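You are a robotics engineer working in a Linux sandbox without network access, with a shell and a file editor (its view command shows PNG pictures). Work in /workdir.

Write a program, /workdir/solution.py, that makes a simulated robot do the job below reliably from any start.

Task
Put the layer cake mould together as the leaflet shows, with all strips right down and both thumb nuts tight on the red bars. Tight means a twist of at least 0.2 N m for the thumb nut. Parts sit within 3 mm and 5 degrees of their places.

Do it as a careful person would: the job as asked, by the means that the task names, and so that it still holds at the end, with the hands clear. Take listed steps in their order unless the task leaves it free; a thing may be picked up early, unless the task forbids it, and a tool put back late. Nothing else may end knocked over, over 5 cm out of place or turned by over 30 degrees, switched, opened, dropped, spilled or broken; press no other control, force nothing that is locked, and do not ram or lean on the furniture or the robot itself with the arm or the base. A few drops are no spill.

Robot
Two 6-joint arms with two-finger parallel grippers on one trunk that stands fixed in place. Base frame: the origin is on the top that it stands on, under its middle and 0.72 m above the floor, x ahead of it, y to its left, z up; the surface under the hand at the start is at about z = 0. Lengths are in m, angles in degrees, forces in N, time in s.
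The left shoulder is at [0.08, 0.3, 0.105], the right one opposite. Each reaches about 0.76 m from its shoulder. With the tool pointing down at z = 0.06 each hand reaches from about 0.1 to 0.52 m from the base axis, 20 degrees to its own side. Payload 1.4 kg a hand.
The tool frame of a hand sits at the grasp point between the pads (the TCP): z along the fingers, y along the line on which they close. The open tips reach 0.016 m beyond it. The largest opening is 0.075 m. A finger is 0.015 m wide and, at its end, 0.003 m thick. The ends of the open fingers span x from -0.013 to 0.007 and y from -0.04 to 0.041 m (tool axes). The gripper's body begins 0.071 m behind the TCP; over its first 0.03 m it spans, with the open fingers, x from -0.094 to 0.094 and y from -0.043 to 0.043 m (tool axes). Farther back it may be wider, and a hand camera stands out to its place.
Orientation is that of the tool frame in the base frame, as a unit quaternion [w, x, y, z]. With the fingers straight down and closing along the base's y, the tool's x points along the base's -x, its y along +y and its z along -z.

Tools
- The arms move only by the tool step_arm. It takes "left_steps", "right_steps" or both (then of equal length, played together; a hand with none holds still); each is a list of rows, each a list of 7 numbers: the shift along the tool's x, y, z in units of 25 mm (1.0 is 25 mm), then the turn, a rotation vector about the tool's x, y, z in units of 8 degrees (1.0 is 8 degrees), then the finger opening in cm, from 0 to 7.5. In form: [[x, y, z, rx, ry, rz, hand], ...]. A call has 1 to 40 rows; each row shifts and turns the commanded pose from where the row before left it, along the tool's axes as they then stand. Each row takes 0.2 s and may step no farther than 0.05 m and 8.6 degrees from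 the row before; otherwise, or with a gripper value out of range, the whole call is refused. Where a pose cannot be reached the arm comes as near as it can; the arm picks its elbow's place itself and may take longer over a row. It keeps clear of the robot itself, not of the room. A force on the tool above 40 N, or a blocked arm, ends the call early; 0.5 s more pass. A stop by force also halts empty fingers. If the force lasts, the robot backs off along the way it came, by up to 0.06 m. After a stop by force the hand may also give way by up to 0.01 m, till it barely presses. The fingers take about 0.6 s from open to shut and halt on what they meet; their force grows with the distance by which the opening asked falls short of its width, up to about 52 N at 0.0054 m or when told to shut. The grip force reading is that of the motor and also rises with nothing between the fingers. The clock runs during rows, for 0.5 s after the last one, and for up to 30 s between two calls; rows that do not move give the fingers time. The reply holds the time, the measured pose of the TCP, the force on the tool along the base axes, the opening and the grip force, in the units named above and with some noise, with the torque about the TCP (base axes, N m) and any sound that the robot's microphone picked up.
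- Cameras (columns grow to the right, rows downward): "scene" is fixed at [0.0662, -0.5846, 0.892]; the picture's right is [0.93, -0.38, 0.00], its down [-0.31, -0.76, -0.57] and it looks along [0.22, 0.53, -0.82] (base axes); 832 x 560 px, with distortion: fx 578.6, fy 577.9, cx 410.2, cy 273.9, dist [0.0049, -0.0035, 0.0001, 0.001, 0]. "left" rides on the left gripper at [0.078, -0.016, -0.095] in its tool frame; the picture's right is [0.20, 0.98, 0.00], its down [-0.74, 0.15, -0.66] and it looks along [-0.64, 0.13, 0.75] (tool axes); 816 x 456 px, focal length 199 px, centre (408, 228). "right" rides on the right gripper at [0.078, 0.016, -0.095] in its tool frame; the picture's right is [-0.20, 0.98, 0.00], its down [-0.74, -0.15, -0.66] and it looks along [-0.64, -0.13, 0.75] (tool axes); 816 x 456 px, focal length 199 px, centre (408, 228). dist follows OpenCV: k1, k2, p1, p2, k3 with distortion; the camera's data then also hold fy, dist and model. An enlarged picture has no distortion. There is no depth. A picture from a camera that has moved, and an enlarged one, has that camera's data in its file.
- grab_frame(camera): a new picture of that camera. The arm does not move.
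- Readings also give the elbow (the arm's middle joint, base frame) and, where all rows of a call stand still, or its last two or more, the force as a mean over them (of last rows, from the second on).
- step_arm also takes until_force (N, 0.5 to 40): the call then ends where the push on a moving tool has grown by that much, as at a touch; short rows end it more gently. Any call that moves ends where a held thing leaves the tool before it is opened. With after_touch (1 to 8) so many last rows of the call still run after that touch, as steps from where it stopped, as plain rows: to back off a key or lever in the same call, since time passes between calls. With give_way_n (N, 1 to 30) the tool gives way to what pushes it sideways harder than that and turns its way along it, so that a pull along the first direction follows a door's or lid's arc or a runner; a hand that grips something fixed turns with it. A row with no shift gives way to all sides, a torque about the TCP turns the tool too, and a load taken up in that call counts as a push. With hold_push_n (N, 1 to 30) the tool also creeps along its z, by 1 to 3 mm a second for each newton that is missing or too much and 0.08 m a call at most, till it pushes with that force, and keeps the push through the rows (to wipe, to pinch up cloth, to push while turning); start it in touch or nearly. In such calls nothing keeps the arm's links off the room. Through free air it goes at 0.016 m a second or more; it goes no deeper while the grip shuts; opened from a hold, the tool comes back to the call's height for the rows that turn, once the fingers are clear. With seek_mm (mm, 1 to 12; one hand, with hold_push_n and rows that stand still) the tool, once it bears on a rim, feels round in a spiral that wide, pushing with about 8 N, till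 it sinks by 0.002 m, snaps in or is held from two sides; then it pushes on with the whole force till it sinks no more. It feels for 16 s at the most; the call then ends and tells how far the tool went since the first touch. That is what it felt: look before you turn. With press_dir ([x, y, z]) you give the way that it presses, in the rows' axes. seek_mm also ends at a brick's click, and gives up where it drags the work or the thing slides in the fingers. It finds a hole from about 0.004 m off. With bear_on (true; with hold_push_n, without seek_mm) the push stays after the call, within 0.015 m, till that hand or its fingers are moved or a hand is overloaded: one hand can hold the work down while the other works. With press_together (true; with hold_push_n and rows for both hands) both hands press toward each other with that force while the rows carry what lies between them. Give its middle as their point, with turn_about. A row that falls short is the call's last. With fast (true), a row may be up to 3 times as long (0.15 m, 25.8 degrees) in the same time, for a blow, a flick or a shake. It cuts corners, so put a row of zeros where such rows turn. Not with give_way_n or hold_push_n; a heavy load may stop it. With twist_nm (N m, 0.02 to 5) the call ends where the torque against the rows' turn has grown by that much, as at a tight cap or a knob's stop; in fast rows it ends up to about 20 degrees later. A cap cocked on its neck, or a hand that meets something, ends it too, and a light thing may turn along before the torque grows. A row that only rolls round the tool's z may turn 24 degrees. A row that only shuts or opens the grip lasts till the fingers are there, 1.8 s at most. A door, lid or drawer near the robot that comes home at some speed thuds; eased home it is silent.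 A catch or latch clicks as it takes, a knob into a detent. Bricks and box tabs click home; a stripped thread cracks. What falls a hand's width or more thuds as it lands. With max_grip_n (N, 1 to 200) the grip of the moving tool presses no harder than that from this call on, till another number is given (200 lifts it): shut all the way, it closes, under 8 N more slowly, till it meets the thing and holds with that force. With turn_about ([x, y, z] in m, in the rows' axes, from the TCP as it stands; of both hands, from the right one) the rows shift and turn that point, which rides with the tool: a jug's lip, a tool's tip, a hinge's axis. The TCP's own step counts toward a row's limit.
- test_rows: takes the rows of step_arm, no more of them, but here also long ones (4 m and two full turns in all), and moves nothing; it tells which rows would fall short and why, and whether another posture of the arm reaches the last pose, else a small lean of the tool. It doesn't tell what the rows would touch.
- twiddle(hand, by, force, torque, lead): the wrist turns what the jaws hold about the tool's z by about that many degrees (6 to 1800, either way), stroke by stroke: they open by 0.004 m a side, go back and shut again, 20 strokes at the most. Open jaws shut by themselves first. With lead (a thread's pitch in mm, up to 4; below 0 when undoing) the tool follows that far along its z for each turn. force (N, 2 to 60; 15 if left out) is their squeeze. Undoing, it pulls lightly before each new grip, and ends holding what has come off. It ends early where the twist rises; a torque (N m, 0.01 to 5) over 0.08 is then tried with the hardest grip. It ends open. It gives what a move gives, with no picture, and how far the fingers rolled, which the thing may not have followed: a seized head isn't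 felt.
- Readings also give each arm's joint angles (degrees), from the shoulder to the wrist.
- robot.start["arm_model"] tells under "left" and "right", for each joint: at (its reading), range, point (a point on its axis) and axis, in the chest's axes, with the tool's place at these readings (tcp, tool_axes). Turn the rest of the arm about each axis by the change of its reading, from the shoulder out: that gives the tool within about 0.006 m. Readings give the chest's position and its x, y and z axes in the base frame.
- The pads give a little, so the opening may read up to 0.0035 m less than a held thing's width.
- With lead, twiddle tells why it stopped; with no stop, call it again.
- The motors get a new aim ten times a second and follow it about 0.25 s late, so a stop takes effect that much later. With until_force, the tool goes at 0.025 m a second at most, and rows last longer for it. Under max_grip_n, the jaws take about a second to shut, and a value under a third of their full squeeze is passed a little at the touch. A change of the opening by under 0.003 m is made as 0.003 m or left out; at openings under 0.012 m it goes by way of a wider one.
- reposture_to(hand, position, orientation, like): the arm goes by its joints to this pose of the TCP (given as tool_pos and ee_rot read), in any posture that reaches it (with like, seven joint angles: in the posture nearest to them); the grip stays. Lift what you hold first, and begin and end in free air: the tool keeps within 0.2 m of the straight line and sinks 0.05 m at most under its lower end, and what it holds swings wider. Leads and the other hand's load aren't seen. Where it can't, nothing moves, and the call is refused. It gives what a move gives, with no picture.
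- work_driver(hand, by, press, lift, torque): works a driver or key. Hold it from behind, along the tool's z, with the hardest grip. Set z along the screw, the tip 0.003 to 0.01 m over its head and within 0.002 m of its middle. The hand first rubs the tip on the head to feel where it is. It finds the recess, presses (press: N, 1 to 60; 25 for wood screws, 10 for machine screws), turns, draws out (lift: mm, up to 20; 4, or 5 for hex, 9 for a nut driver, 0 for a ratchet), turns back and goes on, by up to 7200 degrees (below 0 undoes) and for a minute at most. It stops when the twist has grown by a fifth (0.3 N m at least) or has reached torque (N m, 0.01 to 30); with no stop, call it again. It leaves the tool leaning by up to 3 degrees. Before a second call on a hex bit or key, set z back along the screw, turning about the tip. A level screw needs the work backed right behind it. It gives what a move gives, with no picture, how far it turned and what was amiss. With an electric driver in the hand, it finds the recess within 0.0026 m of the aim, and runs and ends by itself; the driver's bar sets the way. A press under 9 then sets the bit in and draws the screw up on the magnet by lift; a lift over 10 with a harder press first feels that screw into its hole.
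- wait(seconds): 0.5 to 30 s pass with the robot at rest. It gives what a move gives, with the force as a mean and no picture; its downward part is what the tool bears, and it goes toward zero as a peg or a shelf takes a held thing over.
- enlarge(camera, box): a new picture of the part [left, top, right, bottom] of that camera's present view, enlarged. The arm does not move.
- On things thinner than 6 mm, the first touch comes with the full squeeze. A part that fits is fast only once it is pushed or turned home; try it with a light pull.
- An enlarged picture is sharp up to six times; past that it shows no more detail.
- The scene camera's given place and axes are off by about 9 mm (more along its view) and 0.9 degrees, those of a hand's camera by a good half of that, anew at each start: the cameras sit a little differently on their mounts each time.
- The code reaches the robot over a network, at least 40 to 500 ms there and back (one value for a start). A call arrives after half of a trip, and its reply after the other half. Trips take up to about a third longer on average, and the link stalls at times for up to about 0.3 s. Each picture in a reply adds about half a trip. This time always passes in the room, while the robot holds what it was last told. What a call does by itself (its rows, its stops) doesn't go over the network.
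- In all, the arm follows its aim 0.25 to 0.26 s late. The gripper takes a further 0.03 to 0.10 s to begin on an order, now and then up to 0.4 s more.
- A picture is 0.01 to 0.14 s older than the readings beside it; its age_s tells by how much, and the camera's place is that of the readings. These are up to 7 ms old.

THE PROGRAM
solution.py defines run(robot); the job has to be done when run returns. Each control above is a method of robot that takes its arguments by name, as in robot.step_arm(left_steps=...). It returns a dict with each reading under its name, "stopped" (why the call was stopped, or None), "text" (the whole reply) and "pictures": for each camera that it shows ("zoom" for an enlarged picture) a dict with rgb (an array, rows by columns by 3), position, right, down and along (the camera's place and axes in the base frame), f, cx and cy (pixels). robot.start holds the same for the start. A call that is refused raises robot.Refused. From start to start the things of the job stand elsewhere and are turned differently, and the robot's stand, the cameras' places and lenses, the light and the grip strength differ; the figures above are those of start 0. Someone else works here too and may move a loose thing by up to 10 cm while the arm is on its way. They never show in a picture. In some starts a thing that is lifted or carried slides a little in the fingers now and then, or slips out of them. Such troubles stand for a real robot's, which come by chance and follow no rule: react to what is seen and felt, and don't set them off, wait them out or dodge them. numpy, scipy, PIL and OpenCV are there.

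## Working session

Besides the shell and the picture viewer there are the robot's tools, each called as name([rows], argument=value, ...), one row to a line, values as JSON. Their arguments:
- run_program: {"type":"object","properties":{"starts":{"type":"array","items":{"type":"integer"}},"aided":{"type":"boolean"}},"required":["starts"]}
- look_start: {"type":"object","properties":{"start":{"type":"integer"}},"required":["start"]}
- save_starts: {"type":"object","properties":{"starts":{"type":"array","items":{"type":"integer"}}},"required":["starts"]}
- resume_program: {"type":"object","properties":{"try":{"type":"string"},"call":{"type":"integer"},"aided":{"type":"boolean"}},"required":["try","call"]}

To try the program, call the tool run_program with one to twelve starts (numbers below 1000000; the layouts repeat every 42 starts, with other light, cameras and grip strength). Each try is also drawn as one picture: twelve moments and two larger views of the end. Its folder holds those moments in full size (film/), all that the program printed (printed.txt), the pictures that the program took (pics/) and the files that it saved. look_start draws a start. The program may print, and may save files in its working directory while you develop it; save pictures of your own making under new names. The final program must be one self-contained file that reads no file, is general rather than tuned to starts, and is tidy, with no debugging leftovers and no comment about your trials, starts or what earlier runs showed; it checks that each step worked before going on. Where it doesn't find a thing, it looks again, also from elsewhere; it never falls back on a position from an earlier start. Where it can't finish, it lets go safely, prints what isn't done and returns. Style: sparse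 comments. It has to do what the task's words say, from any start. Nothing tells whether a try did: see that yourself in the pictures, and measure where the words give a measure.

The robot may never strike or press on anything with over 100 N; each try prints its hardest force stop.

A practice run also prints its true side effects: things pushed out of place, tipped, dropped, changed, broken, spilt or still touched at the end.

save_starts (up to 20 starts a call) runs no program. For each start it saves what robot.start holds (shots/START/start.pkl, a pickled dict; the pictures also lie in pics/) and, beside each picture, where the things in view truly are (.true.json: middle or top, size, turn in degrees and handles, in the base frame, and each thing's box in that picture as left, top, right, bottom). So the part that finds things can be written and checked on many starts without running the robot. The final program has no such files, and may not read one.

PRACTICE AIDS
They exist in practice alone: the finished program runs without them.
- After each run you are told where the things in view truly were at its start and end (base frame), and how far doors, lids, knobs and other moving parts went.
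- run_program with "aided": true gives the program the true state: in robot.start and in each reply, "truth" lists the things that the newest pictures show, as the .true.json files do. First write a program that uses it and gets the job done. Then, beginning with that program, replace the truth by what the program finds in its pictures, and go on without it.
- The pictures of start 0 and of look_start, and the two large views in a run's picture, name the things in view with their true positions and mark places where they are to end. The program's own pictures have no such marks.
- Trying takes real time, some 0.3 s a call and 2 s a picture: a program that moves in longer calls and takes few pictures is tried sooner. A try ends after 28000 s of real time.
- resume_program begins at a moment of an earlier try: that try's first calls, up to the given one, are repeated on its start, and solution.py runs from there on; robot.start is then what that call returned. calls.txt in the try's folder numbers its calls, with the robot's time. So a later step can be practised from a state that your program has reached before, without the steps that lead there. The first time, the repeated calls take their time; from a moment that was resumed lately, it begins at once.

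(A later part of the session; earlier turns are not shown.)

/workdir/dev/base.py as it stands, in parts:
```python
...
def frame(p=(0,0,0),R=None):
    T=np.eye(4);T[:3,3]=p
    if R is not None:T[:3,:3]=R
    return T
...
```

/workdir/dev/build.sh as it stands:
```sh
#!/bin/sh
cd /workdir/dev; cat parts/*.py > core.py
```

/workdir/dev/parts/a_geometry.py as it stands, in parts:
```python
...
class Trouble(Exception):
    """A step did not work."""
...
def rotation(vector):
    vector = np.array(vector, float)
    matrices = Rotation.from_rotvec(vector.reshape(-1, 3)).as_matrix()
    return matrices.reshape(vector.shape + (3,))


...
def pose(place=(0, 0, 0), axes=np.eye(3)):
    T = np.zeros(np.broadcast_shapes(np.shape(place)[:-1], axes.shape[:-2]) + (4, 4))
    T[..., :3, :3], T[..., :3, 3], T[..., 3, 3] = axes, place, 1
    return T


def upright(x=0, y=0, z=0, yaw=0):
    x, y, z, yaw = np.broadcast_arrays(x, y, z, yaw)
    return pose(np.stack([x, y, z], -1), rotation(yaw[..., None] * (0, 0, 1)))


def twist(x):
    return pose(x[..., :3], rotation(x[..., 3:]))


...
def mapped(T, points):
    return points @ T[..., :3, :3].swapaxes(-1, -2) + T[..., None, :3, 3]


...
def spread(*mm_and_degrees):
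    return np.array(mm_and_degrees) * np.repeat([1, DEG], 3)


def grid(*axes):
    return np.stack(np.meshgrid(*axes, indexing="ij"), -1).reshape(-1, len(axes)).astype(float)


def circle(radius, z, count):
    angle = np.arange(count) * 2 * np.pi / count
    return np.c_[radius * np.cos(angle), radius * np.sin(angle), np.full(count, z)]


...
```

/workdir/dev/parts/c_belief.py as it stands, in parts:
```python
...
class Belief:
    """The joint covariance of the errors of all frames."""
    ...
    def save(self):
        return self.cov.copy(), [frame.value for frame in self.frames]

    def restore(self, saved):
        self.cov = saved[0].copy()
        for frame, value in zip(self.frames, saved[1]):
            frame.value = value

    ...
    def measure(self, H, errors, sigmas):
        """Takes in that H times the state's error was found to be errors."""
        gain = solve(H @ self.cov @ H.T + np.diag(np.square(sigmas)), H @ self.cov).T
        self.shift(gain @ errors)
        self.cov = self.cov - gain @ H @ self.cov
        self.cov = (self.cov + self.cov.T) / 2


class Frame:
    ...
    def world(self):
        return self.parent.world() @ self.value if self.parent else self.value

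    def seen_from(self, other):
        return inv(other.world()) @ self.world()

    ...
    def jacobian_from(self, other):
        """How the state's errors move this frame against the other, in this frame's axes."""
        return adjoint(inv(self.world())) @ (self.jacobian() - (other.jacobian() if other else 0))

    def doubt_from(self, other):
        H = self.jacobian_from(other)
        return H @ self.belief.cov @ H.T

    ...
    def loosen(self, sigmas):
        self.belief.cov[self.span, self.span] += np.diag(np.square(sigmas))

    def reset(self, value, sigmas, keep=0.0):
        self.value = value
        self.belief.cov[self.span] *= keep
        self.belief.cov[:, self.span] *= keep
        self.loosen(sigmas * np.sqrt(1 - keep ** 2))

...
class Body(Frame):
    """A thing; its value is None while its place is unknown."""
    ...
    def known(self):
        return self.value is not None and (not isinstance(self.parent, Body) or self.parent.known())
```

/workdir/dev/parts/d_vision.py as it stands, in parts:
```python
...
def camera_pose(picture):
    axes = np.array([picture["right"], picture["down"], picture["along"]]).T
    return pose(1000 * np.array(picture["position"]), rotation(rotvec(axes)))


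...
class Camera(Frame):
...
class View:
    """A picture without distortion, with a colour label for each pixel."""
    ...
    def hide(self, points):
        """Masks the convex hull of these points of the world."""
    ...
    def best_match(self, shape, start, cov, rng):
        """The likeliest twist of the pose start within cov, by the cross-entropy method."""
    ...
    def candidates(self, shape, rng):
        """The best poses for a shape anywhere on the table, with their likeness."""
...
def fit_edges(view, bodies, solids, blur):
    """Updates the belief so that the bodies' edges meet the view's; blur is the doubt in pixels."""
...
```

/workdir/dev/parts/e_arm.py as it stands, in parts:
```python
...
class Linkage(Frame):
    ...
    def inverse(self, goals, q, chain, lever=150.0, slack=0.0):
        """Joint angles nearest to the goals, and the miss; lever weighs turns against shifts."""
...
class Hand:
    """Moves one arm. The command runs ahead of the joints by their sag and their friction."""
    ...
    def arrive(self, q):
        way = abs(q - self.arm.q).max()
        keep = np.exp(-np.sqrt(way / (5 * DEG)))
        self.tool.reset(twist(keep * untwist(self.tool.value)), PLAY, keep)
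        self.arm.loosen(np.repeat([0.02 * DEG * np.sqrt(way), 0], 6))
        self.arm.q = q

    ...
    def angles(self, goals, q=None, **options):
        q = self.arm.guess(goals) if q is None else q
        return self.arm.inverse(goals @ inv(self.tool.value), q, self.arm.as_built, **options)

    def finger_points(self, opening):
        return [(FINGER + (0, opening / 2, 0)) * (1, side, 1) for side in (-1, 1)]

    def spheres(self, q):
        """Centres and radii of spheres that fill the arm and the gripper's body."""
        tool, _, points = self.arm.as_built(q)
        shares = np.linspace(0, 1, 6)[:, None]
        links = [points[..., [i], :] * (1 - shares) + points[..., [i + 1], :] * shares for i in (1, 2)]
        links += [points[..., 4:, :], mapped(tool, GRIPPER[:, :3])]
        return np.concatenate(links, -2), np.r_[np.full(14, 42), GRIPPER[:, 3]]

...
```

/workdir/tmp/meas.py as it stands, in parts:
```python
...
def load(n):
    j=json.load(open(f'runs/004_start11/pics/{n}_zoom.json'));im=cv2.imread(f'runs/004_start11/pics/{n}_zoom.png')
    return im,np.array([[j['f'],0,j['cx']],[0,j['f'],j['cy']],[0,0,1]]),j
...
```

```bash
cd /workdir/dev/parts && cat > f_bench.py <<'E'
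# Seeing

ON_TABLE = spread(15, 15, 0.2, 0.1, 0.1, 12)
IN_SLOT = spread(0.7, 0.3, 0.15, 1, 0.1, 0.15)


class Bench:
    """The robot and the things, as far as they are known."""

    def __init__(self, robot):
        self.robot, self.belief, self.rng = robot, Belief(), np.random.default_rng(0)
        self.hands = [Hand(robot, self.belief, side) for side in ("left", "right")]
        picture = robot.start["pictures"]["scene"]
        self.scene = Camera(self.belief, "scene", picture, camera_pose(picture), spread(8, 8, 12, 0.7, 0.7, 0.7))
        self.loose = [Body(self.belief, shape)
                      for shape in (PLATE, LONG_RACK, CROSS_RACK, BAR, BAR, NUT, NUT, LEAFLET)]
        self.plate, long_rack, cross_rack = self.loose[:3]
        self.bars, self.nuts, self.leaflet = self.loose[3:5], self.loose[5:7], self.loose[7]
        self.longs, self.crosses = (
            [Body(self.belief, shape, upright(0, y, SLOT_FLOOR), IN_SLOT, rack) for y in slots]
            for shape, slots, rack in ((LONG, LONG_SLOTS, long_rack), (CROSS, CROSS_SLOTS, cross_rack)))

    def bodies(self):
        return [body for body in self.loose + self.longs + self.crosses if body.known()]

    def view(self, camera, box=None, picture=None):
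        if picture is None and box is None:
            picture = self.robot.grab_frame(camera=camera.name)["pictures"][camera.name]
        elif picture is None:
            picture = self.robot.enlarge(camera=camera.name, box=box)["pictures"]["zoom"]
        view = View(camera, picture)
        ball = np.vstack([circle(1, 0, 8), circle(0.7, 0.7, 6), circle(0.7, -0.7, 6)])
        for hand in self.hands:
            if camera is hand.camera:
                goal = camera_pose(picture) @ inv(camera.nominal)
                hand.arrive(hand.arm.inverse(goal, hand.arm.q, hand.arm.as_read, slack=30 * DEG)[0])
                view.hide(mapped(hand.tool.world(), grid((-80, 5), (-62, 62), (-72, -100))))
            else:
                for centre, radius in zip(*hand.spheres(hand.arm.q)):
                    view.hide(centre + 0.9 * radius * ball)
        return view

    def hide_fingers(self, view):
        for hand in self.hands:
            for points in hand.finger_points(hand.gap):
                view.hide(mapped(hand.tool.world(), points))
        return view

    def blur(self, view, body):
        """By how many pixels the body may lie off its believed place in the view."""
        trials = self.rng.multivariate_normal(np.zeros(6), body.doubt_from(view.camera), 60, method="eigh")
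        local = mapped(body.seen_from(view.camera) @ twist(trials), body.shape.boxes.mean(1))
        pixels = np.clip(view.pixels(local), -view.size, 2 * view.size)
        return norm(pixels.std(0), axis=1).max()

    def align(self, view, body):
        cov = 2 * body.doubt_from(view.camera)
        errors = view.best_match(body.shape, body.world(), cov, self.rng)
        self.belief.measure(body.jacobian_from(view.camera), errors, spread(2, 2, 2, 1, 1, 1))

    def confirm(self, view, body, others=()):
        """Fits the body with what sits on it, and others. True if the view bears that out."""
        saved = self.belief.save()
        if body.shape.patches and body.parent is None and self.blur(view, body) > 2:
            self.align(view, body)
        if body.shape is LEAFLET:
            return True
        bodies = [body, *others, *(part for part in self.bodies() if part.parent is body)]
        outlines = fit_edges(view, bodies, self.bodies(), np.clip(1.5 * self.blur(view, body), 1.5, 4))
        self.support = {part: outline.support for part, outline in outlines.items()}
        good = self.support.get(body, 0) > 0.5
        if good and body.parent is None:
            good = view.likeness(body.shape, body.world()) > 0.5
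        if not good:
            self.belief.restore(saved)
        return good

    def search(self, view, body):
        """Looks for a body all over the view."""
        twins = [other.world()[:3, 3] for other in self.bodies() if other.shape is body.shape and other is not body]
        saved = self.belief.save()
        for likeness, place in view.candidates(body.shape, self.rng):
            if likeness > 0.9 and all(norm(place[:2, 3] - twin[:2]) > 22 for twin in twins):
                body.reset(place, ON_TABLE)
                # Where it lies depends on where the camera really is.
                errors = body.doubt_from(view.camera).diagonal()[:2]
                body.loosen(np.r_[np.sqrt(errors), 0, 0, 0, 0])
                self.belief.measure(body.jacobian_from(view.camera)[:2], np.zeros(2), (10, 10))
                if self.confirm(view, body):
                    return True
                self.belief.restore(saved)
        return False


E
cd /workdir; dev/build.sh; cat > tmp/d1.py <<'E'
import sys,time,pickle,json; sys.path.insert(0,'/workdir/dev')
from core import *
import core
np.set_printoptions(precision=2,suppress=True,linewidth=200)
NAMES={PLATE:'mould base plate',LONG_RACK:'long strip holder',CROSS_RACK:'cross strip holder',BAR:'clamp bar',NUT:'thumb nut',LEAFLET:'leaflet',LONG:'long mould strip',CROSS:'cross mould strip'}
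def truth(i):
    out=[]
    for c in('scene','left','right'):
        for t in json.load(open(f'/workdir/shots/{i}/pics/000_{c}.true.json'))['things']:
            if not any(t['name']==o['name'] and t['centre']==o['centre'] for o in out): out.append(t)
    return out
class R: pass
def err(b,tr):
    W=b.world();p=W[:2,3] if b.shape is not LEAFLET else mapped(W,np.array([[96,0,0.]]))[0,:2]
    c=[t for t in tr if t['name']==NAMES[b.shape]]
    if not c: return 0,0
    t=min(c,key=lambda t:norm(np.array(t['centre'][:2])*1e3-p))
    y=(np.arctan2(W[1,0],W[0,0])/DEG-t['yaw']+(90 if b.shape is LEAFLET else 0)+90)%180-90
    return norm(np.array(t['centre'][:2])*1e3-p),0 if b.shape is NUT else y
if __name__=='__main__':
  cam=sys.argv[1]
  for i in (map(int,sys.argv[2:]) if len(sys.argv)>2 else range(44)):
    r=R();r.start=pickle.load(open(f'/workdir/shots/{i}/start.pkl','rb'));B=Bench(r);tr=truth(i);t0=time.time()
    c={'scene':B.scene,'left':B.hands[0].camera,'right':B.hands[1].camera}[cam]
    v=B.hide_fingers(B.view(c,picture=r.start['pictures'][cam]));s=f'{i:2d} '
    for b in B.loose:
        if B.search(v,b): e=err(b,tr);s+='|%3.0f%4.0f %.2f %.1f%s'%(*e,B.support.get(b,0),v.likeness(b.shape,b.world()),'!' if e[0]>35 or abs(e[1])>6 else ' ')
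        else: s+='|'+' '*17
    print(s,'%.1fs'%(time.time()-t0),flush=True)
E
python3 tmp/d1.py scene
```

```text
 0 |  9  -0 0.58 1.0 |  8   1 0.72 1.6 |  2   1 0.63 1.3 |  5   1 0.80 1.6 |                 |  9   0 0.86 2.0 | 13   0 0.84 1.9 |288 -51 0.00 1.7! 2.9s
 1 | 14  -1 0.85 1.9 |                 | 14  -2 0.69 1.1 | 11  -2 0.88 1.6 | 14  -0 0.85 1.6 |  7   0 0.83 1.9 |367   0 0.53 1.1!|  0   0 0.00 1.7  3.4s
 2 | 30  -0 0.82 1.6 | 39  -0 0.54 1.3!|530  67 0.56 0.8!| 25   0 0.86 1.0 |                 | 24   0 0.85 1.5 |                 |783  80 0.00 1.4! 2.4s
 3 | 11  -0 0.81 2.0 |  7  -0 0.73 1.1 |                 | 13  -1 0.84 1.2 |                 | 14   0 0.78 1.6 | 13   0 0.79 1.8 |216 -54 0.00 1.6! 2.6s
 4 |  4   1 0.61 1.3 |  8   0 0.74 1.3 |  6   0 0.84 1.5 |  6   0 0.85 1.5 |  8   1 0.86 1.2 |  6   0 0.87 1.2 |343   0 0.54 1.0!|174  12 0.00 1.5! 2.6s
 5 | 11   1 0.87 1.8 | 13   0 0.79 1.1 | 11   1 0.78 1.7 | 11   1 0.87 1.8 | 11  -0 0.88 1.6 | 11   0 0.84 2.0 |255   0 0.68 1.1!|122  55 0.00 1.3! 3.5s
 6 |                 | 17   1 0.77 1.4 | 17   0 0.64 1.7 | 20  -0 0.83 1.9 | 21   1 0.86 1.2 | 18   0 0.83 1.9 |270   0 0.50 1.0!|198 -54 0.00 1.5! 3.2s
 7 |                 |                 |                 |  4  -0 0.81 1.7 |                 |  5   0 0.70 1.3 |  7   0 0.74 1.3 |                  3.6s
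 8 |  5   1 0.86 2.0 |  8   1 0.79 1.2 |  4   0 0.75 1.2 |  9   1 0.88 1.9 |  8   1 0.88 1.8 | 11   0 0.87 2.0 |  9   0 0.86 2.0 | 12   4 0.00 1.9  3.0s
 9 | 22   1 0.80 2.0 | 15   1 0.71 1.3 | 25   1 0.77 1.2 | 24  -1 0.80 1.0 |                 | 18   0 0.87 2.0 | 19   0 0.87 2.0 | 27  -0 0.00 2.0  3.0s
10 | 16   1 0.82 2.0 | 22  -1 0.55 1.1 | 15   0 0.77 1.3 |                 |                 | 19   0 0.82 1.8 | 18   0 0.79 1.7 |  0   0 0.00 1.6  3.1s
11 | 15   0 0.83 1.7 |                 | 14   0 0.82 1.4 | 14   0 0.87 1.6 | 15   1 0.86 1.4 | 14   0 0.84 1.7 | 13   0 0.84 1.6 |  0   0 0.00 2.0  4.9s
12 | 24  -0 0.87 2.0 | 25  -0 0.67 1.4 | 24  -1 0.68 1.2 | 23  -1 0.88 2.0 | 22  -1 0.88 1.1 | 26   0 0.88 2.0 | 25   0 0.88 2.0 | 30  -2 0.00 1.9  3.5s
13 | 11   1 0.80 1.5 | 15   1 0.73 1.7 |  5   1 0.66 1.2 |  6   2 0.85 1.2 |                 | 15   0 0.82 2.0 |  7   0 0.63 1.3 |163 -55 0.00 1.5! 2.7s
14 |                 |                 |  5  -0 0.73 1.3 |  5   0 0.88 1.5 |  6   2 0.84 0.9 |  4   0 0.83 2.0 |  5   0 0.84 1.8 | 68   4 0.00 1.8! 4.2s
15 | 12   0 0.86 2.0 | 43   1 0.83 1.1!|                 | 34   2 0.87 1.0 |                 | 46   0 0.85 1.9!| 32   0 0.84 1.9 | 55  -1 0.00 1.7! 3.1s
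16 | 29  -1 0.84 2.0 | 40  -1 0.67 1.0!| 23  -1 0.83 1.6 | 33  -1 0.87 1.8 | 29  -1 0.89 1.3 | 33   0 0.84 1.3 |533   0 0.52 1.1!| 54   0 0.00 1.7! 3.4s
17 | 17  -1 0.83 1.9 | 33  -0 0.83 0.8 |567 -59 0.59 0.9!| 32  -1 0.86 1.0 |                 | 33   0 0.82 1.9 | 37   0 0.87 1.7!|177 -56 0.00 1.6! 3.6s
18 | 21   1 0.73 2.0 | 41  89 0.52 1.0!|  9   0 0.65 1.0 | 10  -0 0.87 1.4 | 18  -0 0.84 1.1 | 11   0 0.87 2.0 |  9   0 0.83 1.1 | 35   2 0.00 1.7! 2.1s
19 |  5  -1 0.80 1.9 |                 | 27  -1 0.57 1.2 | 14  -2 0.85 1.2 | 17  -1 0.79 0.7 |                 |                 | 95   5 0.00 1.5! 4.2s
20 | 17  -0 0.85 2.0 | 11  -0 0.73 1.4 |446 -87 0.54 0.8!|                 |                 | 13   0 0.82 2.0 | 13   0 0.82 2.0 |  9   1 0.00 1.4  2.8s
21 | 14   0 0.80 1.4 | 15   1 0.79 1.3 | 14   0 0.60 1.1 | 12   1 0.88 1.1 |                 | 11   0 0.83 2.0 | 10   0 0.84 1.9 |153 -56 0.00 1.6! 2.9s
22 | 23   0 0.84 2.0 | 22   0 0.71 1.3 |615  14 0.51 1.1!| 26   0 0.85 2.0 | 25   1 0.75 1.2 | 26   0 0.86 2.0 | 25   0 0.87 2.0 | 29  -0 0.00 2.0  3.1s
23 | 10   0 0.83 2.0 | 15   0 0.67 1.1 | 12   0 0.69 1.5 | 14  -0 0.89 1.2 | 13   0 0.89 1.3 | 15   0 0.85 1.8 | 16   0 0.85 1.9 |  0   0 0.00 2.0  3.0s
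24 |  7   1 0.51 1.0 |  9   1 0.78 0.9 |                 |  5   1 0.79 1.5 |  4   1 0.84 1.5 | 10   0 0.70 1.3 |262   0 0.69 1.1!|167  43 0.00 1.3! 3.0s
25 |                 | 14  -1 0.83 1.5 |                 | 10  -0 0.84 1.3 |                 | 11   0 0.85 2.0 | 11   0 0.85 1.9 |205 -48 0.00 1.4! 3.2s
26 |                 | 10  -2 0.71 1.9 | 17  -1 0.75 1.8 | 20  -1 0.87 1.8 | 22  -1 0.51 0.9 | 12   0 0.88 2.0 | 12   0 0.87 2.0 | 96  84 0.00 1.3! 2.8s
27 | 15  -0 0.80 2.0 | 10  -1 0.78 1.0 | 12  -0 0.70 1.2 |                 |                 | 12   0 0.87 2.0 |302   0 0.68 1.0!| 47  -4 0.00 1.7! 2.4s
28 | 11  -1 0.84 2.0 | 15  -1 0.67 1.3 | 11  -1 0.67 1.1 | 11  -0 0.84 1.5 |                 | 13   0 0.87 2.0 | 16   0 0.89 2.0 | 18  -2 0.00 2.0  2.2s
29 | 13  -1 0.82 2.0 |                 | 50  89 0.53 0.8!| 18  -1 0.87 1.4 | 18  -1 0.82 1.2 | 13   0 0.83 2.0 | 15   0 0.84 1.9 | 23   1 0.00 1.6  3.7s
30 | 23   1 0.83 2.0 |                 | 23   1 0.78 1.8 | 20   2 0.86 2.0 | 21   1 0.84 2.0 | 17   0 0.86 2.0 | 18   0 0.86 2.0 | 11   2 0.00 1.8  3.3s
31 | 11  -1 0.66 1.5 | 12  -0 0.83 1.7 |479  -3 0.71 1.0!|  7   0 0.84 1.6 |  8  -1 0.81 1.6 | 11   0 0.80 1.9 | 12   0 0.82 1.9 |165 -48 0.00 1.5! 2.8s
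32 | 16  -0 0.80 1.6 |                 | 16   1 0.64 1.3 |                 |                 | 19   0 0.81 1.5 | 18   0 0.85 1.6 | 13   3 0.00 1.9  3.3s
33 | 20   0 0.78 2.0 | 20  -0 0.68 0.9 |  7   0 0.72 1.2 |  8   1 0.85 1.5 | 11   0 0.81 1.0 | 11   0 0.84 2.0 |                 |175  55 0.00 1.4! 2.9s
34 | 18   0 0.80 2.0 | 17  -0 0.72 1.2 |419 -81 0.56 0.9!| 19  -0 0.82 1.0 |                 | 20   0 0.87 1.9 |386   0 0.53 1.0!| 68  -0 0.00 1.5! 2.1s
35 |                 | 15   0 0.71 1.2 | 13   0 0.51 0.9 | 14  -0 0.84 1.9 | 16   0 0.87 1.7 | 20   0 0.72 1.2 | 19   0 0.72 1.1 |                  3.4s
36 |  7  -1 0.82 1.7 |  9   0 0.60 1.0 |  8  -1 0.81 1.7 |  6  -0 0.88 2.0 |  7  -1 0.86 2.0 | 10   0 0.86 1.7 |227   0 0.62 1.0!| 16  -1 0.00 2.0  3.9s
37 | 28  -0 0.82 1.3 | 29  -0 0.71 1.2 |                 | 30  -0 0.84 1.4 | 28   0 0.56 1.1 | 31   0 0.84 1.8 | 31   0 0.87 1.9 |158 -52 0.00 1.5! 3.0s
38 |  4   0 0.69 1.2 |  5   0 0.86 1.5 |488  76 0.54 1.0!|  5   1 0.84 1.8 |  2   1 0.84 1.0 |  1   0 0.85 2.0 |  2   0 0.82 1.8 |266 -49 0.00 1.7! 3.8s
39 | 17   1 0.86 1.8 | 22   0 0.62 1.4 |506  79 0.56 0.8!|                 |                 | 21   0 0.87 2.0 | 19   0 0.87 1.9 | 15  -0 0.00 1.7  2.9s
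40 |  6   1 0.80 1.9 |  4   0 0.74 1.3 | 14   1 0.67 1.0 |  5   0 0.86 1.4 |  3   1 0.85 1.5 |  2   0 0.84 2.0 |  1   0 0.82 2.0 |  5  -1 0.00 1.9  2.8s
41 | 10   1 0.82 2.0 | 14   1 0.79 1.2 |495 -57 0.54 0.9!| 13   1 0.79 1.5 |  8   1 0.79 1.2 | 15   0 0.84 2.0 | 18   0 0.82 1.8 | 21   1 0.00 1.7  2.4s
42 | 23  -1 0.85 1.4 | 22  -0 0.87 1.7 | 25   0 0.67 1.1 | 26  -0 0.85 1.3 | 30  -0 0.85 1.3 | 29   0 0.87 2.0 | 27   0 0.83 2.0 |196 -60 0.00 1.6! 3.3s
43 | 10  -1 0.85 2.0 |                 |  8  -1 0.68 1.1 |  6  -1 0.88 1.7 |  6   0 0.88 1.5 |  4   0 0.83 2.0 |                 |  0   0 0.00 2.0  4.6s
```

```bash
cd /workdir; cat > tmp/l1.py <<'E'
from d1 import *
for i in range(42):
    tr=truth(i);L=[t for t in tr if t['name']=='leaflet'];S=[t for t in tr if t['name']=='sieve']
    s=f'{i:2d} '
    if L:
        t=L[0];y=(t['yaw']+90+90)%180-90;W=upright(t['centre'][0]*1e3,t['centre'][1]*1e3,0,y*DEG)@upright(-96.5)
        s+=f"leaflet foot {W[:2,3]} yaw {y:4.0f} size {t['size']} nuts {[mapped(inv(W),np.array([n['centre']])*1e3)[0,:2].round().tolist() for n in tr if n['name']=='thumb nut']} plate {[mapped(inv(W),np.array([n['centre']])*1e3)[0,:2].round().tolist() for n in tr if n['name']=='mould base plate']}"
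    if S:
        t=S[0];W=upright(t['centre'][0]*1e3,t['centre'][1]*1e3,0,t['yaw']*DEG)
        s+=f" sieve {W[:2,3]} {t['yaw']} bars {[mapped(inv(W),np.array([n['centre']])*1e3)[0,:2].round().tolist() for n in tr if n['name']=='clamp bar']}"
    print(s, set(t['name'] for t in tr)-set(NAMES.values())-{'sieve'} or '')
E
cd tmp; python3 l1.py
```

```text
 0 leaflet foot [517.22  39.24] yaw    7 size [0.42, 0.193, 0.265] nuts [[-79.0, 4.0], [-72.0, 179.0]] plate [[-263.0, -56.0]] sieve [ 670. -490.] -100.0 bars [[-110.0, -264.0], [-185.0, -193.0]] 
 1  
 2 leaflet foot [576.03 149.91] yaw    6 size [0.42, 0.193, 0.265] nuts [[-79.0, -39.0], [-147.0, 260.0]] plate [[-321.0, -59.0]] sieve [ 670. -390.] -100.0 bars [[-192.0, -328.0], [-293.0, -210.0]] 
 3 leaflet foot [526.63 106.05] yaw   -3 size [0.42, 0.193, 0.265] nuts [[-74.0, 156.0], [-89.0, 99.0]] plate [[-279.0, -71.0]] sieve [ 670. -390.] -100.0 bars [[-170.0, -326.0], [-103.0, -217.0]] 
 4 leaflet foot [567.63 -49.95] yaw   -3 size [0.42, 0.193, 0.265] nuts [[-72.0, 84.0], [-150.0, 309.0]] plate [[-325.0, -13.0]] sieve [ 670. -490.] -100.0 bars [[-135.0, -304.0], [-152.0, -244.0]] 
 5 leaflet foot [585.63  33.95] yaw    3 size [0.42, 0.193, 0.265] nuts [[-171.0, 7.0], [-68.0, 295.0]] plate [[-401.0, 81.0]] sieve [ 670. -390.] -100.0 bars [[-80.0, -286.0], [-245.0, -270.0]] 
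 6 leaflet foot [566.51  11.68] yaw   -1 size [0.42, 0.193, 0.265] nuts [[-78.0, -101.0], [-45.0, 52.0]] plate [[-261.0, -123.0]] sieve [ 670. -540.] -100.0 bars [[-121.0, -291.0], [-138.0, -226.0]] 
 7 leaflet foot [ 538.87 -146.41] yaw    5 size [0.42, 0.193, 0.265] nuts [[-54.0, 102.0], [-71.0, 212.0]] plate [[-182.0, -40.0]] sieve [ 670. -590.] -100.0 bars [[-99.0, -295.0], [-121.0, -235.0]] 
 8 leaflet foot [585.56 -14.37] yaw    2 size [0.42, 0.193, 0.265] nuts [[-116.0, -36.0], [-59.0, 101.0]] plate [[-366.0, -18.0]] sieve [ 670. -490.] -100.0 bars [[-113.0, -287.0], [-254.0, -220.0]] 
 9 leaflet foot [565.51 -51.32] yaw   -1 size [0.42, 0.193, 0.265] nuts [[-64.0, 215.0], [16.0, 271.0]] plate [[-193.0, -12.0]] sieve [ 670. -490.] -100.0 bars [[-56.0, -323.0], [-149.0, -247.0]] 
10  sieve [ 670. -290.] -100.0 bars [[-155.0, -326.0], [-129.0, -221.0]] 
11  sieve [ 670. -290.] -100.0 bars [[-158.0, -324.0], [-241.0, -224.0]] 
12 leaflet foot [570.74  45.27] yaw    4 size [0.42, 0.193, 0.265] nuts [[-60.0, 223.0], [-141.0, 203.0]] plate [[-163.0, 26.0]] sieve [ 670. -390.] -100.0 bars [[-170.0, -263.0], [-130.0, -176.0]] 
13 leaflet foot [547.56 -47.63] yaw   -2 size [0.42, 0.193, 0.265] nuts [[-55.0, -10.0], [-83.0, 235.0]] plate [[-280.0, -61.0]] sieve [ 670. -540.] -100.0 bars [[-153.0, -325.0], [-240.0, -245.0]] 
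14 leaflet foot [583.74 -72.73] yaw    4 size [0.42, 0.193, 0.265] nuts [[-168.0, 158.0], [-67.0, 171.0]] plate [[-184.0, 19.0]] sieve [ 670. -490.] -100.0 bars [[-118.0, -315.0], [-168.0, -228.0]] 
15 leaflet foot [544.74 113.73] yaw   -4 size [0.42, 0.193, 0.265] nuts [[-134.0, 132.0], [-79.0, 79.0]] plate [[-192.0, -95.0]] sieve [ 670. -390.] -100.0 bars [[-99.0, -275.0], [-137.0, -180.0]] 
16 leaflet foot [572.63 174.05] yaw   -3 size [0.42, 0.193, 0.265] nuts [[-148.0, 143.0], [-91.0, 191.0]] plate [[-278.0, -48.0]] sieve [ 670. -290.] -100.0 bars [[-101.0, -277.0], [-296.0, -230.0]] 
17 leaflet foot [584.51  45.32] yaw    1 size [0.42, 0.193, 0.265] nuts [[-50.0, 232.0], [-211.0, 190.0]] plate [[-272.0, -13.0]] sieve [ 670. -390.] -100.0 bars [[-83.0, -303.0], [-83.0, -175.0]] 
18 leaflet foot [555.51 -96.68] yaw    1 size [0.42, 0.193, 0.265] nuts [[-80.0, 98.0], [-34.0, 396.0]] plate [[-340.0, -1.0]] sieve [ 670. -540.] -100.0 bars [[-218.0, -315.0], [-150.0, -220.0]] 
19 leaflet foot [ 581.74 -101.73] yaw    4 size [0.42, 0.193, 0.265] nuts [[-52.0, 215.0], [-42.0, 312.0]] plate [[-210.0, 18.0]] sieve [ 670. -540.] -100.0 bars [[-122.0, -291.0], [-127.0, -214.0]] 
20 leaflet foot [582.5 -50. ] yaw    0 size [0.42, 0.193, 0.265] nuts [[-94.0, 188.0], [-40.0, 216.0]] plate [[-226.0, 44.0]] sieve [ 670. -490.] -100.0 bars [[-137.0, -355.0], [-187.0, -236.0]] 
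21 leaflet foot [528.51  36.32] yaw    1 size [0.42, 0.193, 0.265] nuts [[-102.0, 114.0], [-79.0, 171.0]] plate [[-148.0, -81.0]] sieve [ 670. -490.] -100.0 bars [[-162.0, -347.0], [-206.0, -217.0]] 
22 leaflet foot [569.51 -70.68] yaw    1 size [0.42, 0.193, 0.265] nuts [[-130.0, 25.0], [-55.0, 194.0]] plate [[-330.0, -10.0]] sieve [ 670. -540.] -100.0 bars [[-161.0, -297.0], [-306.0, -219.0]] 
23  sieve [ 670. -290.] -100.0 bars [[-83.0, -336.0], [-130.0, -202.0]] 
24 leaflet foot [574.03 -36.91] yaw   -6 size [0.42, 0.193, 0.265] nuts [[-93.0, -37.0], [-89.0, 128.0]] plate [[-359.0, -108.0]] sieve [ 670. -540.] -100.0 bars [[-107.0, -317.0], [-182.0, -189.0]] 
25 leaflet foot [583.5  74. ] yaw    0 size [0.42, 0.193, 0.265] nuts [[-98.0, 205.0], [-218.0, 154.0]] plate [[-180.0, -35.0]] sieve [ 670. -390.] -100.0 bars [[-88.0, -374.0], [-132.0, -298.0]] 
26 leaflet foot [569.87 272.59] yaw    5 size [0.42, 0.193, 0.265] nuts [[-128.0, 178.0], [-83.0, 261.0]] plate [[-198.0, -10.0]] sieve [ 670. -190.] -100.0 bars [[-165.0, -188.0], [-161.0, -362.0]] 
27 leaflet foot [574.63  35.05] yaw   -3 size [0.42, 0.193, 0.265] nuts [[-63.0, 59.0], [-65.0, 294.0]] plate [[-240.0, 35.0]] sieve [ 670. -390.] -100.0 bars [[-165.0, -333.0], [-80.0, -208.0]] 
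28 leaflet foot [577.56  35.37] yaw   -2 size [0.42, 0.193, 0.265] nuts [[-64.0, -38.0], [-143.0, 120.0]] plate [[-254.0, -103.0]] sieve [ 670. -490.] -100.0 bars [[-69.0, -230.0], [-248.0, -205.0]] 
29 leaflet foot [585.63 -98.05] yaw    3 size [0.42, 0.193, 0.265] nuts [[-51.0, -5.0], [-46.0, 70.0]] plate [[-227.0, 18.0]] sieve [ 670. -540.] -100.0 bars [[-111.0, -300.0], [-100.0, -238.0]] 
30 leaflet foot [588.56  23.63] yaw    2 size [0.42, 0.193, 0.265] nuts [[-136.0, 143.0], [-229.0, 178.0]] plate [[-396.0, 34.0]] sieve [ 670. -390.] -100.0 bars [[-314.0, -303.0], [-166.0, -243.0]] 
31 leaflet foot [597.51  65.32] yaw    1 size [0.42, 0.193, 0.265] nuts [[-186.0, 200.0], [-51.0, 88.0]] plate [[-265.0, -10.0]] sieve [ 670. -390.] -100.0 bars [[-60.0, -287.0], [-31.0, -217.0]] 
32 leaflet foot [569.56 148.37] yaw   -2 size [0.42, 0.193, 0.265] nuts [[-105.0, 111.0], [-153.0, 242.0]] plate [[-167.0, -103.0]] sieve [ 670. -390.] -100.0 bars [[-94.0, -313.0], [-129.0, -236.0]] 
33 leaflet foot [560.63 -16.95] yaw   -3 size [0.42, 0.193, 0.265] nuts [[-66.0, 6.0], [-117.0, 161.0]] plate [[-247.0, -105.0]] sieve [ 670. -540.] -100.0 bars [[-125.0, -290.0], [-184.0, -203.0]] 
34 leaflet foot [567.56 -10.63] yaw   -2 size [0.42, 0.193, 0.265] nuts [[-52.0, 144.0], [-98.0, 334.0]] plate [[-256.0, 43.0]] sieve [ 670. -440.] -100.0 bars [[-175.0, -336.0], [-110.0, -245.0]] 
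35 leaflet foot [568.44 -28.43] yaw    8 size [0.42, 0.193, 0.265] nuts [[-51.0, 95.0], [-123.0, 197.0]] plate [[-255.0, -3.0]] sieve [ 670. -490.] -100.0 bars [[-83.0, -301.0], [-87.0, -196.0]] 
36 leaflet foot [588.69  -7.17] yaw  -49 size [0.42, 0.193, 0.265] nuts [[-142.0, 161.0], [-257.0, 276.0]] plate [[-217.0, -60.0]] sieve [ 339. -396.] -145.0 bars [[-40.0, -245.0], [-96.0, -174.0]] 
37 leaflet foot [578.87  30.59] yaw    5 size [0.42, 0.193, 0.265] nuts [[-53.0, 192.0], [-103.0, 299.0]] plate [[-347.0, 21.0]] sieve [ 670. -390.] -100.0 bars [[-129.0, -339.0], [-92.0, -237.0]] 
38 leaflet foot [575.74  29.27] yaw    4 size [0.42, 0.193, 0.265] nuts [[-138.0, 222.0], [-89.0, 286.0]] plate [[-221.0, 42.0]] sieve [ 670. -390.] -100.0 bars [[-116.0, -354.0], [-111.0, -274.0]] 
39 leaflet foot [562.27  90.59] yaw   11 size [0.42, 0.193, 0.265] nuts [[-122.0, 214.0], [-55.0, 194.0]] plate [[-217.0, 2.0]] sieve [ 670. -390.] -100.0 bars [[-136.0, -363.0], [-175.0, -261.0]] 
40 leaflet foot [ 554.5 -131. ] yaw    0 size [0.42, 0.193, 0.265] nuts [[-114.0, 112.0], [-116.0, 165.0]] plate [[-282.0, -32.0]] sieve [ 670. -590.] -100.0 bars [[-105.0, -297.0], [-227.0, -245.0]] 
41 leaflet foot [584.63 142.05] yaw   -3 size [0.42, 0.193, 0.265] nuts [[-114.0, 31.0], [-58.0, 163.0]] plate [[-317.0, -112.0]] sieve [ 670. -390.] -100.0 bars [[-49.0, -271.0], [-366.0, -257.0]] 
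```

```bash
cd /workdir/dev/parts && cat > g_plan.py <<'E'
# Planning

SAFE_HEIGHT = STUD_TOP + 20
PINCH = np.array([-0.5, 0, 13])   # where the pads meet, in the tool frame


def grips(z, offsets, leans, yaws=(0, 180)):
    """Tool poses in a part's frame that pinch it at height z, each with its cost."""
    offset, lean, yaw = grid(offsets, leans, yaws).T
    downward = pose(axes=np.diag([1.0, -1, -1]) @ rotation(lean[:, None] * (0, DEG, 0)))
    poses = upright(yaw=yaw * DEG) @ upright(-offset, 0, z) @ downward @ pose(-PINCH)
    return poses, (lean / 20) ** 2 + 0.3 * (offset != offsets[0])


def raised(poses, heights):
    return upright(z=np.reshape(heights, (-1,) + (1,) * (poses.ndim - 2))) @ poses


class Planner(Bench):
    def load_points(self, hand, opening):
        """Points on the fingers and on what they hold, in the tool frame."""
        points = [*hand.finger_points(opening)]
        points += [finger.shape.points[::2] + (0, side * opening / 2, 0)
                   for finger, side in zip(hand.fingers, (-1, 1))]
        if hand.held:
            points.append(mapped(hand.held.value, hand.held.shape.points[::4]))
        return np.vstack(points)

    def room(self, hand, q, opening, ignore=(), floor=0.0):
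        """How far the arm keeps off everything else at these joint angles."""
        centres, radii = hand.spheres(q)
        points = mapped(hand.poses(q), self.load_points(hand, opening))
        centres = np.concatenate([centres[..., 3:, :], points], -2)
        radii = np.r_[radii[3:], np.zeros(points.shape[-2])]
        room = np.minimum(centres[..., 2] - floor, norm(centres[..., :2], axis=-1) - 45)
        if not self.leaflet.known():
            room = np.minimum(room, 520 - centres[..., 0])
        other = self.hands[hand is self.hands[0]]
        for centre, radius in zip(*(array[::2] for array in other.spheres(other.arm.q))):
            room = np.minimum(room, norm(centres - centre, axis=-1) - radius - 15)
        for body in self.bodies():
            if body not in ignore and body is not hand.held:
                local, boxes = mapped(inv(body.world()), centres), body.shape.boxes
                if body.shape not in (PLATE, LEAFLET):
                    boxes = [(boxes[:, 0].min(0), boxes[:, 1].max(0))]
                for low, high in boxes:
                    room = np.minimum(room, norm(local - np.clip(local, low, high), axis=-1))
        return (room - radii).min(-1)

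    def strain(self, hand, q):
        """A cost that grows as joints near their limits."""
        margins = np.minimum(q - hand.arm.low, hand.arm.high - q) / (np.array([20, 20, 35, 10, 20, 20]) * DEG)
        return (np.maximum(0, 1 - margins) ** 2).sum(-1)

    def rate(self, hand, goals, rise, opening, ignore):
        """The cost of working at these tool poses with a straight way up of rise."""
        q, miss = hand.angles(raised(goals, (0, rise, rise + 30)))
        costs = np.full(goals.shape[:-2], np.inf)
        fine = (miss[:2] < 0.3).all(0)
        if fine.any():
            q = q[:, fine]
            room = self.room(hand, q[0], opening, ignore)
            wide = self.room(hand, q[0], opening, [body for body in self.bodies() if body is not self.leaflet], -99)
            costs[fine] = (self.strain(hand, q[:2]).max(0) + miss[2, fine] / 20
                           + np.where((room < 1.5) | (wide < 8), np.inf, 1 / np.maximum(room, 1) + 15 / np.maximum(wide, 1)))
        return costs

    def column(self, hand, q, height):
        """Joint angles that take the tool straight up to this height, leaning it where they must."""
        start = hand.poses(q)
        rise = max(0.0, height - start[2, 3])
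        return hand.angles(raised(start, np.linspace(0, rise, 2 + int(rise / 10))), q, lever=60.0)[0]

    def route(self, hand, goal):
        """Up from here, across by the joints and down to the goal: the postures of all three."""
        ends = np.array([hand.arm.q, goal])
        for height in range(110, 260, 15):
            up, down = (self.column(hand, q, height) for q in ends)
            for retreat in (0, 12, 24, 36):
                middle = (up[-1] + down[-1]) / 2 + np.array([0, -1, 1, 0, 0, 0]) * retreat * DEG
                across = np.vstack([np.linspace(up[-1], middle, 12), np.linspace(middle, down[-1], 12)])
                if self.room(hand, across, hand.opening, floor=SAFE_HEIGHT - 10).min() > 10:
                    return up, [middle, down[-1]][not retreat:], down[::-1]
        raise Trouble(f"the {hand.side} arm has no free way")

    def vantage(self, hand, points, used):
        """A posture from which the hand's camera sees these points well, unlike those used."""
        turn, shoulder, tilt, roll = grid(range(-60, 91, 15), (-20, 0, 20, 40), (8, 18, 30), range(-100, 101, 50)).T
        q = np.c_[turn * (1 if hand.side == "left" else 1), shoulder, 102 - shoulder - tilt,
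                  78 + 0 * turn, 90 + 0 * turn, roll] * DEG
        local = mapped(inv(hand.poses(q) @ hand.camera.value), points)
        u, v = np.moveaxis(local[..., :2] / np.maximum(local[..., 2:], 1), -1, 0)
        seen = (abs(u) < 1.8) & (abs(v) < 1) & ((v < -0.25) | (abs(u) > 0.9))
        worth = seen.mean(1) - norm(local.mean(1), axis=1) / 1500
        for other in used:
            worth -= 0.5 * np.exp(-(norm(q - other, axis=1) / (45 * DEG)) ** 2)
        q = q[np.argsort(-worth)[:150]]
        q = q[self.room(hand, q, hand.opening, floor=SAFE_HEIGHT - 20) > 30]
        if not len(q):
            raise Trouble(f"the {hand.side} arm has no room to look from")
        return q[0]


E
cd /workdir; dev/build.sh; cat > tmp/p1.py <<'E'
from d1 import *
def world(i,rng=None):
    r=R();r.start=pickle.load(open(f'/workdir/shots/{i}/start.pkl','rb'));B=Planner(r);tr=truth(i)
    for sh in (PLATE,LONG_RACK,CROSS_RACK,BAR,NUT,LEAFLET):
        for b,t in zip([b for b in B.loose if b.shape is sh],[t for t in tr if t['name']==NAMES[sh]]):
            b.value=upright(t['centre'][0]*1e3,t['centre'][1]*1e3,0,t['yaw']*DEG)
            if sh is LEAFLET: b.value=upright(t['centre'][0]*1e3,t['centre'][1]*1e3,0,((t['yaw']+180)%180-90)*DEG)@upright(-96.5)
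    if not B.leaflet.known(): B.leaflet.value=upright(600,B.plate.value[1,3])
    for h in B.hands:
        h.arm.q=PARKED+[-35*DEG,0,0,0,0,0]
        if rng: h.arm.value=np.r_[rng.normal(size=6)*[2,1.2,1.5,3,.5,3],np.zeros(6)]*DEG
    return B
if __name__=='__main__':
  for i in range(42):
    B=world(i);s=f'{i:2d} ';t0=time.time();P=B.plate.world();flips=upright(yaw=np.array([0,np.pi]))
    leans=range(-30,31,5)
    jobs=[(p,upright(0,y,GROOVE_FLOOR),grips(31,(16,-16,28,-28),leans),15,8,18) for p,y in zip(B.longs,GROOVES)]
    jobs+=[(p,upright(x,0,14,np.pi/2),grips(29,(0,45,-45),leans),15,45,18) for p,x in zip(B.crosses,NOTCHES)]
    jobs+=[(p,upright(x,0,48,np.pi/2),grips(6,(10,0,-10),leans),10,28,36) for p,x in zip(B.bars,STUDS)]
    jobs+=[(p,upright(x,0,64),grips(6,(0,),range(-40,41,10),range(0,360,30)),10,18,44) for p,x in zip(B.nuts,STUDS)]
    for part,T,(G,c),lift,hover,op in jobs:
        if not part.known(): s+='|   ?      ';continue
        best=(np.inf,'-',0,0,0)
        tg=P@T@(flips if part.shape is not NUT else upright(yaw=np.arange(12)*30*DEG));info=''
        for h in B.hands:
            a=B.rate(h,part.world()@G,lift,op,[part]);b=B.rate(h,tg[:,None]@G,hover,op,[part]+([B.plate] if part.shape in(NUT,BAR) else [])).min(0);k=(a+b+c).argmin();info+='%d%d '%(np.isfinite(a).any(),np.isfinite(b).any())
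            if (a+b+c)[k]<best[0]: best=((a+b+c)[k],h.side[0],np.arcsin(G[k][2,0])/DEG)
        s+='|%4.1f %s %3.0f'%best[:3] if best[1]!='-' else '|** '+info+'*'
        part.value=T;part.parent=B.plate
    print(s,'%.0f'%(time.time()-t0),flush=True)
E
cd tmp; python3 p1.py
```

```text
 0 | 0.5 l   0| 0.4 l   0| 0.4 l  -5| 0.7 l -10| 0.6 r  -5| 0.6 r  -5| 0.6 r  -5| 1.1 r   0| 1.1 r   0| 1.1 l   0| 2.0 l  20 6
 1 | 1.1 r -10| 1.3 r -15| 1.1 l -10| 0.6 l -10| 0.6 r  -5| 0.6 r  -5| 0.6 r  -5| 0.9 r   0| 0.9 r  -5| 1.4 r  10|** 11 01 * 6
 2 | 0.3 l   0| 0.3 l   0| 0.3 l   0| 0.3 l   0| 0.7 r  -5| 0.7 r -10| 1.0 r -15| 1.1 r  -5| 2.4 r -15| 1.2 l   0| 0.7 l   0 5
 3 | 0.3 l   0| 0.3 l   0| 0.3 l   0| 0.3 l   0| 0.7 r  -5| 0.7 r  -5| 1.0 r -15| 1.2 r  -5| 1.8 r -15| 1.0 l   0| 0.9 l   0 5
 4 | 0.6 l   0| 0.3 l   0| 0.3 l   0| 0.4 l   0| 0.6 r  -5| 0.6 r  -5| 0.6 r  -5| 1.1 r   0| 1.0 r  -5| 2.2 l  10| 0.9 l -10 5
 5 | 0.3 l   0| 0.4 l   0| 0.4 l   0| 0.5 l   0| 0.9 r -10| 0.9 r -10| 1.0 l -10| 1.5 r -15|** 11 10 *| 0.6 l   0| 1.1 l   0 5
 6 | 0.6 l -10| 0.7 l  -5| 1.0 l -10| 1.8 l -20| 0.6 r  -5| 0.6 r  -5| 0.6 r  -5| 0.9 r  -5| 0.9 r   0| 1.1 r  10| 2.4 l  20 5
 7 | 1.1 r  -5| 0.6 r  -5| 0.5 r  -5| 0.6 r -10| 0.6 r  -5| 0.6 r  -5| 0.6 r  -5| 1.0 r   0| 0.9 r   0| 2.0 r  10| 2.2 r -20 6
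 8 | 0.3 l   0| 0.4 l   0| 0.4 l   0| 0.5 l  -5| 0.6 r  -5| 0.6 r  -5| 0.7 r  -5| 0.9 r   0| 1.3 r   0| 0.8 r   0| 2.2 l  10 5
 9 | 0.4 l  -5| 0.8 l -10| 1.0 l  10| 2.9 l  25| 1.3 r -15| 0.7 r  -5| 0.6 r  -5| 1.8 r  15| 0.9 r   0| 1.6 l -10|** 11 01 * 6
10 | 0.3 l   0| 0.3 l   0| 0.3 l   0| 0.3 l   0| 1.5 l -10| 1.0 l  -5| 0.7 l  -5| 1.6 l -15| 2.1 r -20| 0.7 l   0| 1.0 l   0 5
11 | 0.3 l   0| 0.3 l   0| 0.3 l   0| 0.3 l   0| 1.1 l  -5| 0.8 l  -5| 0.8 l -10| 1.6 l   5| 2.7 l -20| 0.7 l   0| 0.6 l   0 5
12 | 0.7 l  -5| 0.6 l -10| 0.4 l  -5| 0.4 l  -5| 1.0 r -10| 1.6 r -15| 2.9 r -25| 1.5 r -15|** 01 10 *| 1.0 l   0| 2.5 l -20 5
13 | 0.4 l   0| 0.5 l  -5| 0.9 l -10| 1.7 r -20| 0.6 r  -5| 0.6 r  -5| 0.6 r  -5| 0.9 r   0| 1.2 r   0| 2.2 r -20| 1.3 l -10 5
14 | 0.7 l  -5| 1.0 l -10| 1.6 l -15| 2.8 l -25| 1.3 r -15| 0.7 r -10| 0.6 r  -5| 2.7 r -20| 0.9 r  -5| 2.0 r -20| 1.8 l -10 7
15 | 0.3 l   0| 0.3 l   0| 0.4 l   0| 0.6 l   5| 2.1 l -20| 1.1 r -15| 0.6 r  -5| 4.0 r  25| 1.1 r   0| 1.1 l -10| 1.1 l   0 8
16 | 0.3 l   0| 0.3 l   0| 0.3 l   0| 0.3 l   0| 1.0 l -10| 0.8 l  -5| 0.6 l  -5| 1.6 r -15| 4.4 l  10| 0.6 l   0| 0.8 l   0 8
17 | 0.4 l   0| 0.3 l   0| 0.3 l   0| 0.4 l  -5| 1.3 r -15| 0.7 r -10| 0.6 r  -5| 2.5 r -20| 0.9 r  -5| 1.1 l   0| 1.5 l -10 8
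18 | 0.4 l   0| 0.3 l   0| 0.5 l   5| 1.7 r -20| 0.6 r  -5| 0.6 r  -5| 0.6 r  -5| 0.9 r   0| 1.1 r  -5| 1.5 r  10| 1.9 l  10 8
19 | 0.6 l -10| 1.1 l   5| 1.9 l  20|** 10 01 *| 0.9 r -10| 0.6 r  -5| 0.6 r  -5| 1.7 r  10| 0.9 r   0| 2.2 l -20| 6.1 l  40 8
20 | 0.3 l   0| 0.4 l  -5| 0.6 l -10| 1.0 l -10| 1.4 r -15| 0.7 r -10| 0.6 r  -5| 2.7 r -25| 1.0 r  -5| 2.1 l -20| 2.4 l -20 9
21 | 0.7 l -10| 0.7 l  -5| 1.0 l -10| 1.8 l -20| 1.2 r -15| 0.7 r -10| 0.6 r  -5| 2.4 r -20| 1.1 r  -5| 6.1 l  30| 1.2 l  10 8
22 | 0.6 l -10| 0.6 l -10| 0.6 l  -5| 0.6 l  -5| 0.6 r  -5| 0.6 r  -5| 0.6 r  -5| 0.9 r   0| 1.4 r  -5| 0.6 r   0| 1.4 l  10 8
23 | 0.3 l   0| 0.3 l   0| 0.3 l   0| 0.3 l   0| 0.8 l  -5| 0.8 l -10| 1.1 l -10| 2.5 l -20| 3.8 r -25| 0.8 l   0| 0.6 l   0 6
24 | 0.9 l -10| 0.7 l -10| 0.6 l  -5| 1.0 l   0| 0.6 r  -5| 0.6 r  -5| 0.7 r  -5| 0.9 r   0| 1.2 r   0| 1.0 r   0| 1.3 l   0 7
25 | 0.3 l   0| 0.4 l  -5| 0.6 l -10| 1.3 l -15| 1.8 l -15| 1.6 l -15| 1.0 r -15|** 01 10 *| 1.1 r -10| 2.1 l -20| 0.9 l   0 7
26 | 0.3 l   0| 0.3 l   0| 0.3 l   0| 0.3 l   0| 1.3 l  -5| 0.7 l  -5| 0.6 l  -5| 3.4 l -25| 0.9 l   0| 0.7 l   0| 0.8 l   0 8
27 | 0.3 l   0| 0.3 l   0| 0.3 l   0| 0.3 l   0| 1.0 r -15| 1.0 l  -5| 1.0 l -10| 1.3 r -10| 3.2 r -25| 1.4 l  10| 1.1 l -10 8
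28 | 0.8 l  -5| 0.7 l -10| 0.6 l -10| 0.6 l -10| 0.6 r  -5| 0.6 r  -5| 0.6 r  -5| 0.9 r   0| 1.3 r  -5| 2.7 r -20| 0.6 l   0 8
29 | 2.4 r -25| 1.8 l -20| 0.9 l -10| 0.6 l -10| 0.6 r  -5| 0.6 r  -5| 0.7 r -10| 0.9 r   0| 1.5 r -15| 2.3 r -20| 3.6 r -20 8
30 | 0.5 l   0| 0.5 l   0| 0.4 l   0| 0.3 l   0| 0.9 r  -5| 0.6 r  -5| 0.6 r  -5| 2.2 r -10| 1.1 r  -5| 1.2 l   0| 0.7 l   0 8
31 | 0.3 l   0| 0.3 l   0| 0.3 l   0| 0.4 l  -5| 1.3 l -10| 1.0 r -15| 0.7 r -10| 2.6 r -20| 1.1 r  -5| 1.3 l -10| 2.3 l  10 7
32 | 0.8 l  -5| 0.6 l -10| 0.4 l  -5| 0.4 l  -5| 1.1 r -10| 1.3 l -15| 0.8 l -10| 1.8 r -15| 2.9 r -25| 2.6 l -20| 0.6 l   0 8
33 | 1.0 r -10| 1.3 r -15| 0.5 l   5| 0.3 l   0| 0.6 r  -5| 0.6 r  -5| 0.6 r  -5| 0.9 r   0| 1.1 r   0| 2.1 r  20| 2.2 l -20 8
34 | 0.4 l  -5| 0.3 l   0| 0.3 l   0| 0.3 l   0| 0.7 r  -5| 0.7 r -10| 1.0 r -10| 1.0 r  -5| 2.1 r -20| 1.7 l  10| 1.0 l -10 8
35 | 1.6 l  15| 0.7 l   5| 0.4 l  -5| 0.3 l   0| 0.6 r  -5| 0.6 r  -5| 0.7 r -10| 0.9 r   0| 1.3 r -10| 2.4 l -20| 2.0 l -20 8
36 | 0.4 l  -5| 0.4 l  -5| 0.4 l  -5| 0.6 l -10| 1.0 l  -5| 0.8 l  -5| 2.0 r -20| 2.0 l   5| 3.7 r -25| 4.0 l  30|** 01 01 * 8
37 | 0.3 l   0| 0.3 l   0| 0.4 l   0| 0.4 l   0| 0.7 r  -5| 0.6 r  -5| 0.7 r -10| 1.2 r  -5| 1.5 r -15| 1.5 l   0| 0.7 l   0 7
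38 | 0.3 l   0| 0.3 l   0| 0.3 l   0| 0.6 l -10| 1.6 l -15| 1.5 l -15| 0.7 r -10| 5.9 r  30| 0.9 r  -5| 1.0 l -10| 0.8 l   0 9
39 | 0.6 l -10| 0.3 l   0| 0.3 l   0| 0.3 l   0| 0.7 r -10| 1.3 r -15| 1.7 l -15| 1.0 r  -5| 4.5 r  25| 0.7 l   0| 1.6 l -10 8
40 | 0.8 r  -5| 0.8 r -10| 0.9 r -10| 1.3 r -15| 0.6 r  -5| 0.6 r  -5| 0.6 r  -5| 0.9 r   0| 1.0 r   0| 0.8 r   0| 1.2 r  10 8
41 | 0.3 l   0| 0.3 l   0| 0.3 l   0| 0.3 l   0| 0.7 r -10| 0.7 r -10| 0.6 r  -5| 1.5 r -15| 2.5 r -20| 0.8 l   0| 1.5 l   0 9
```

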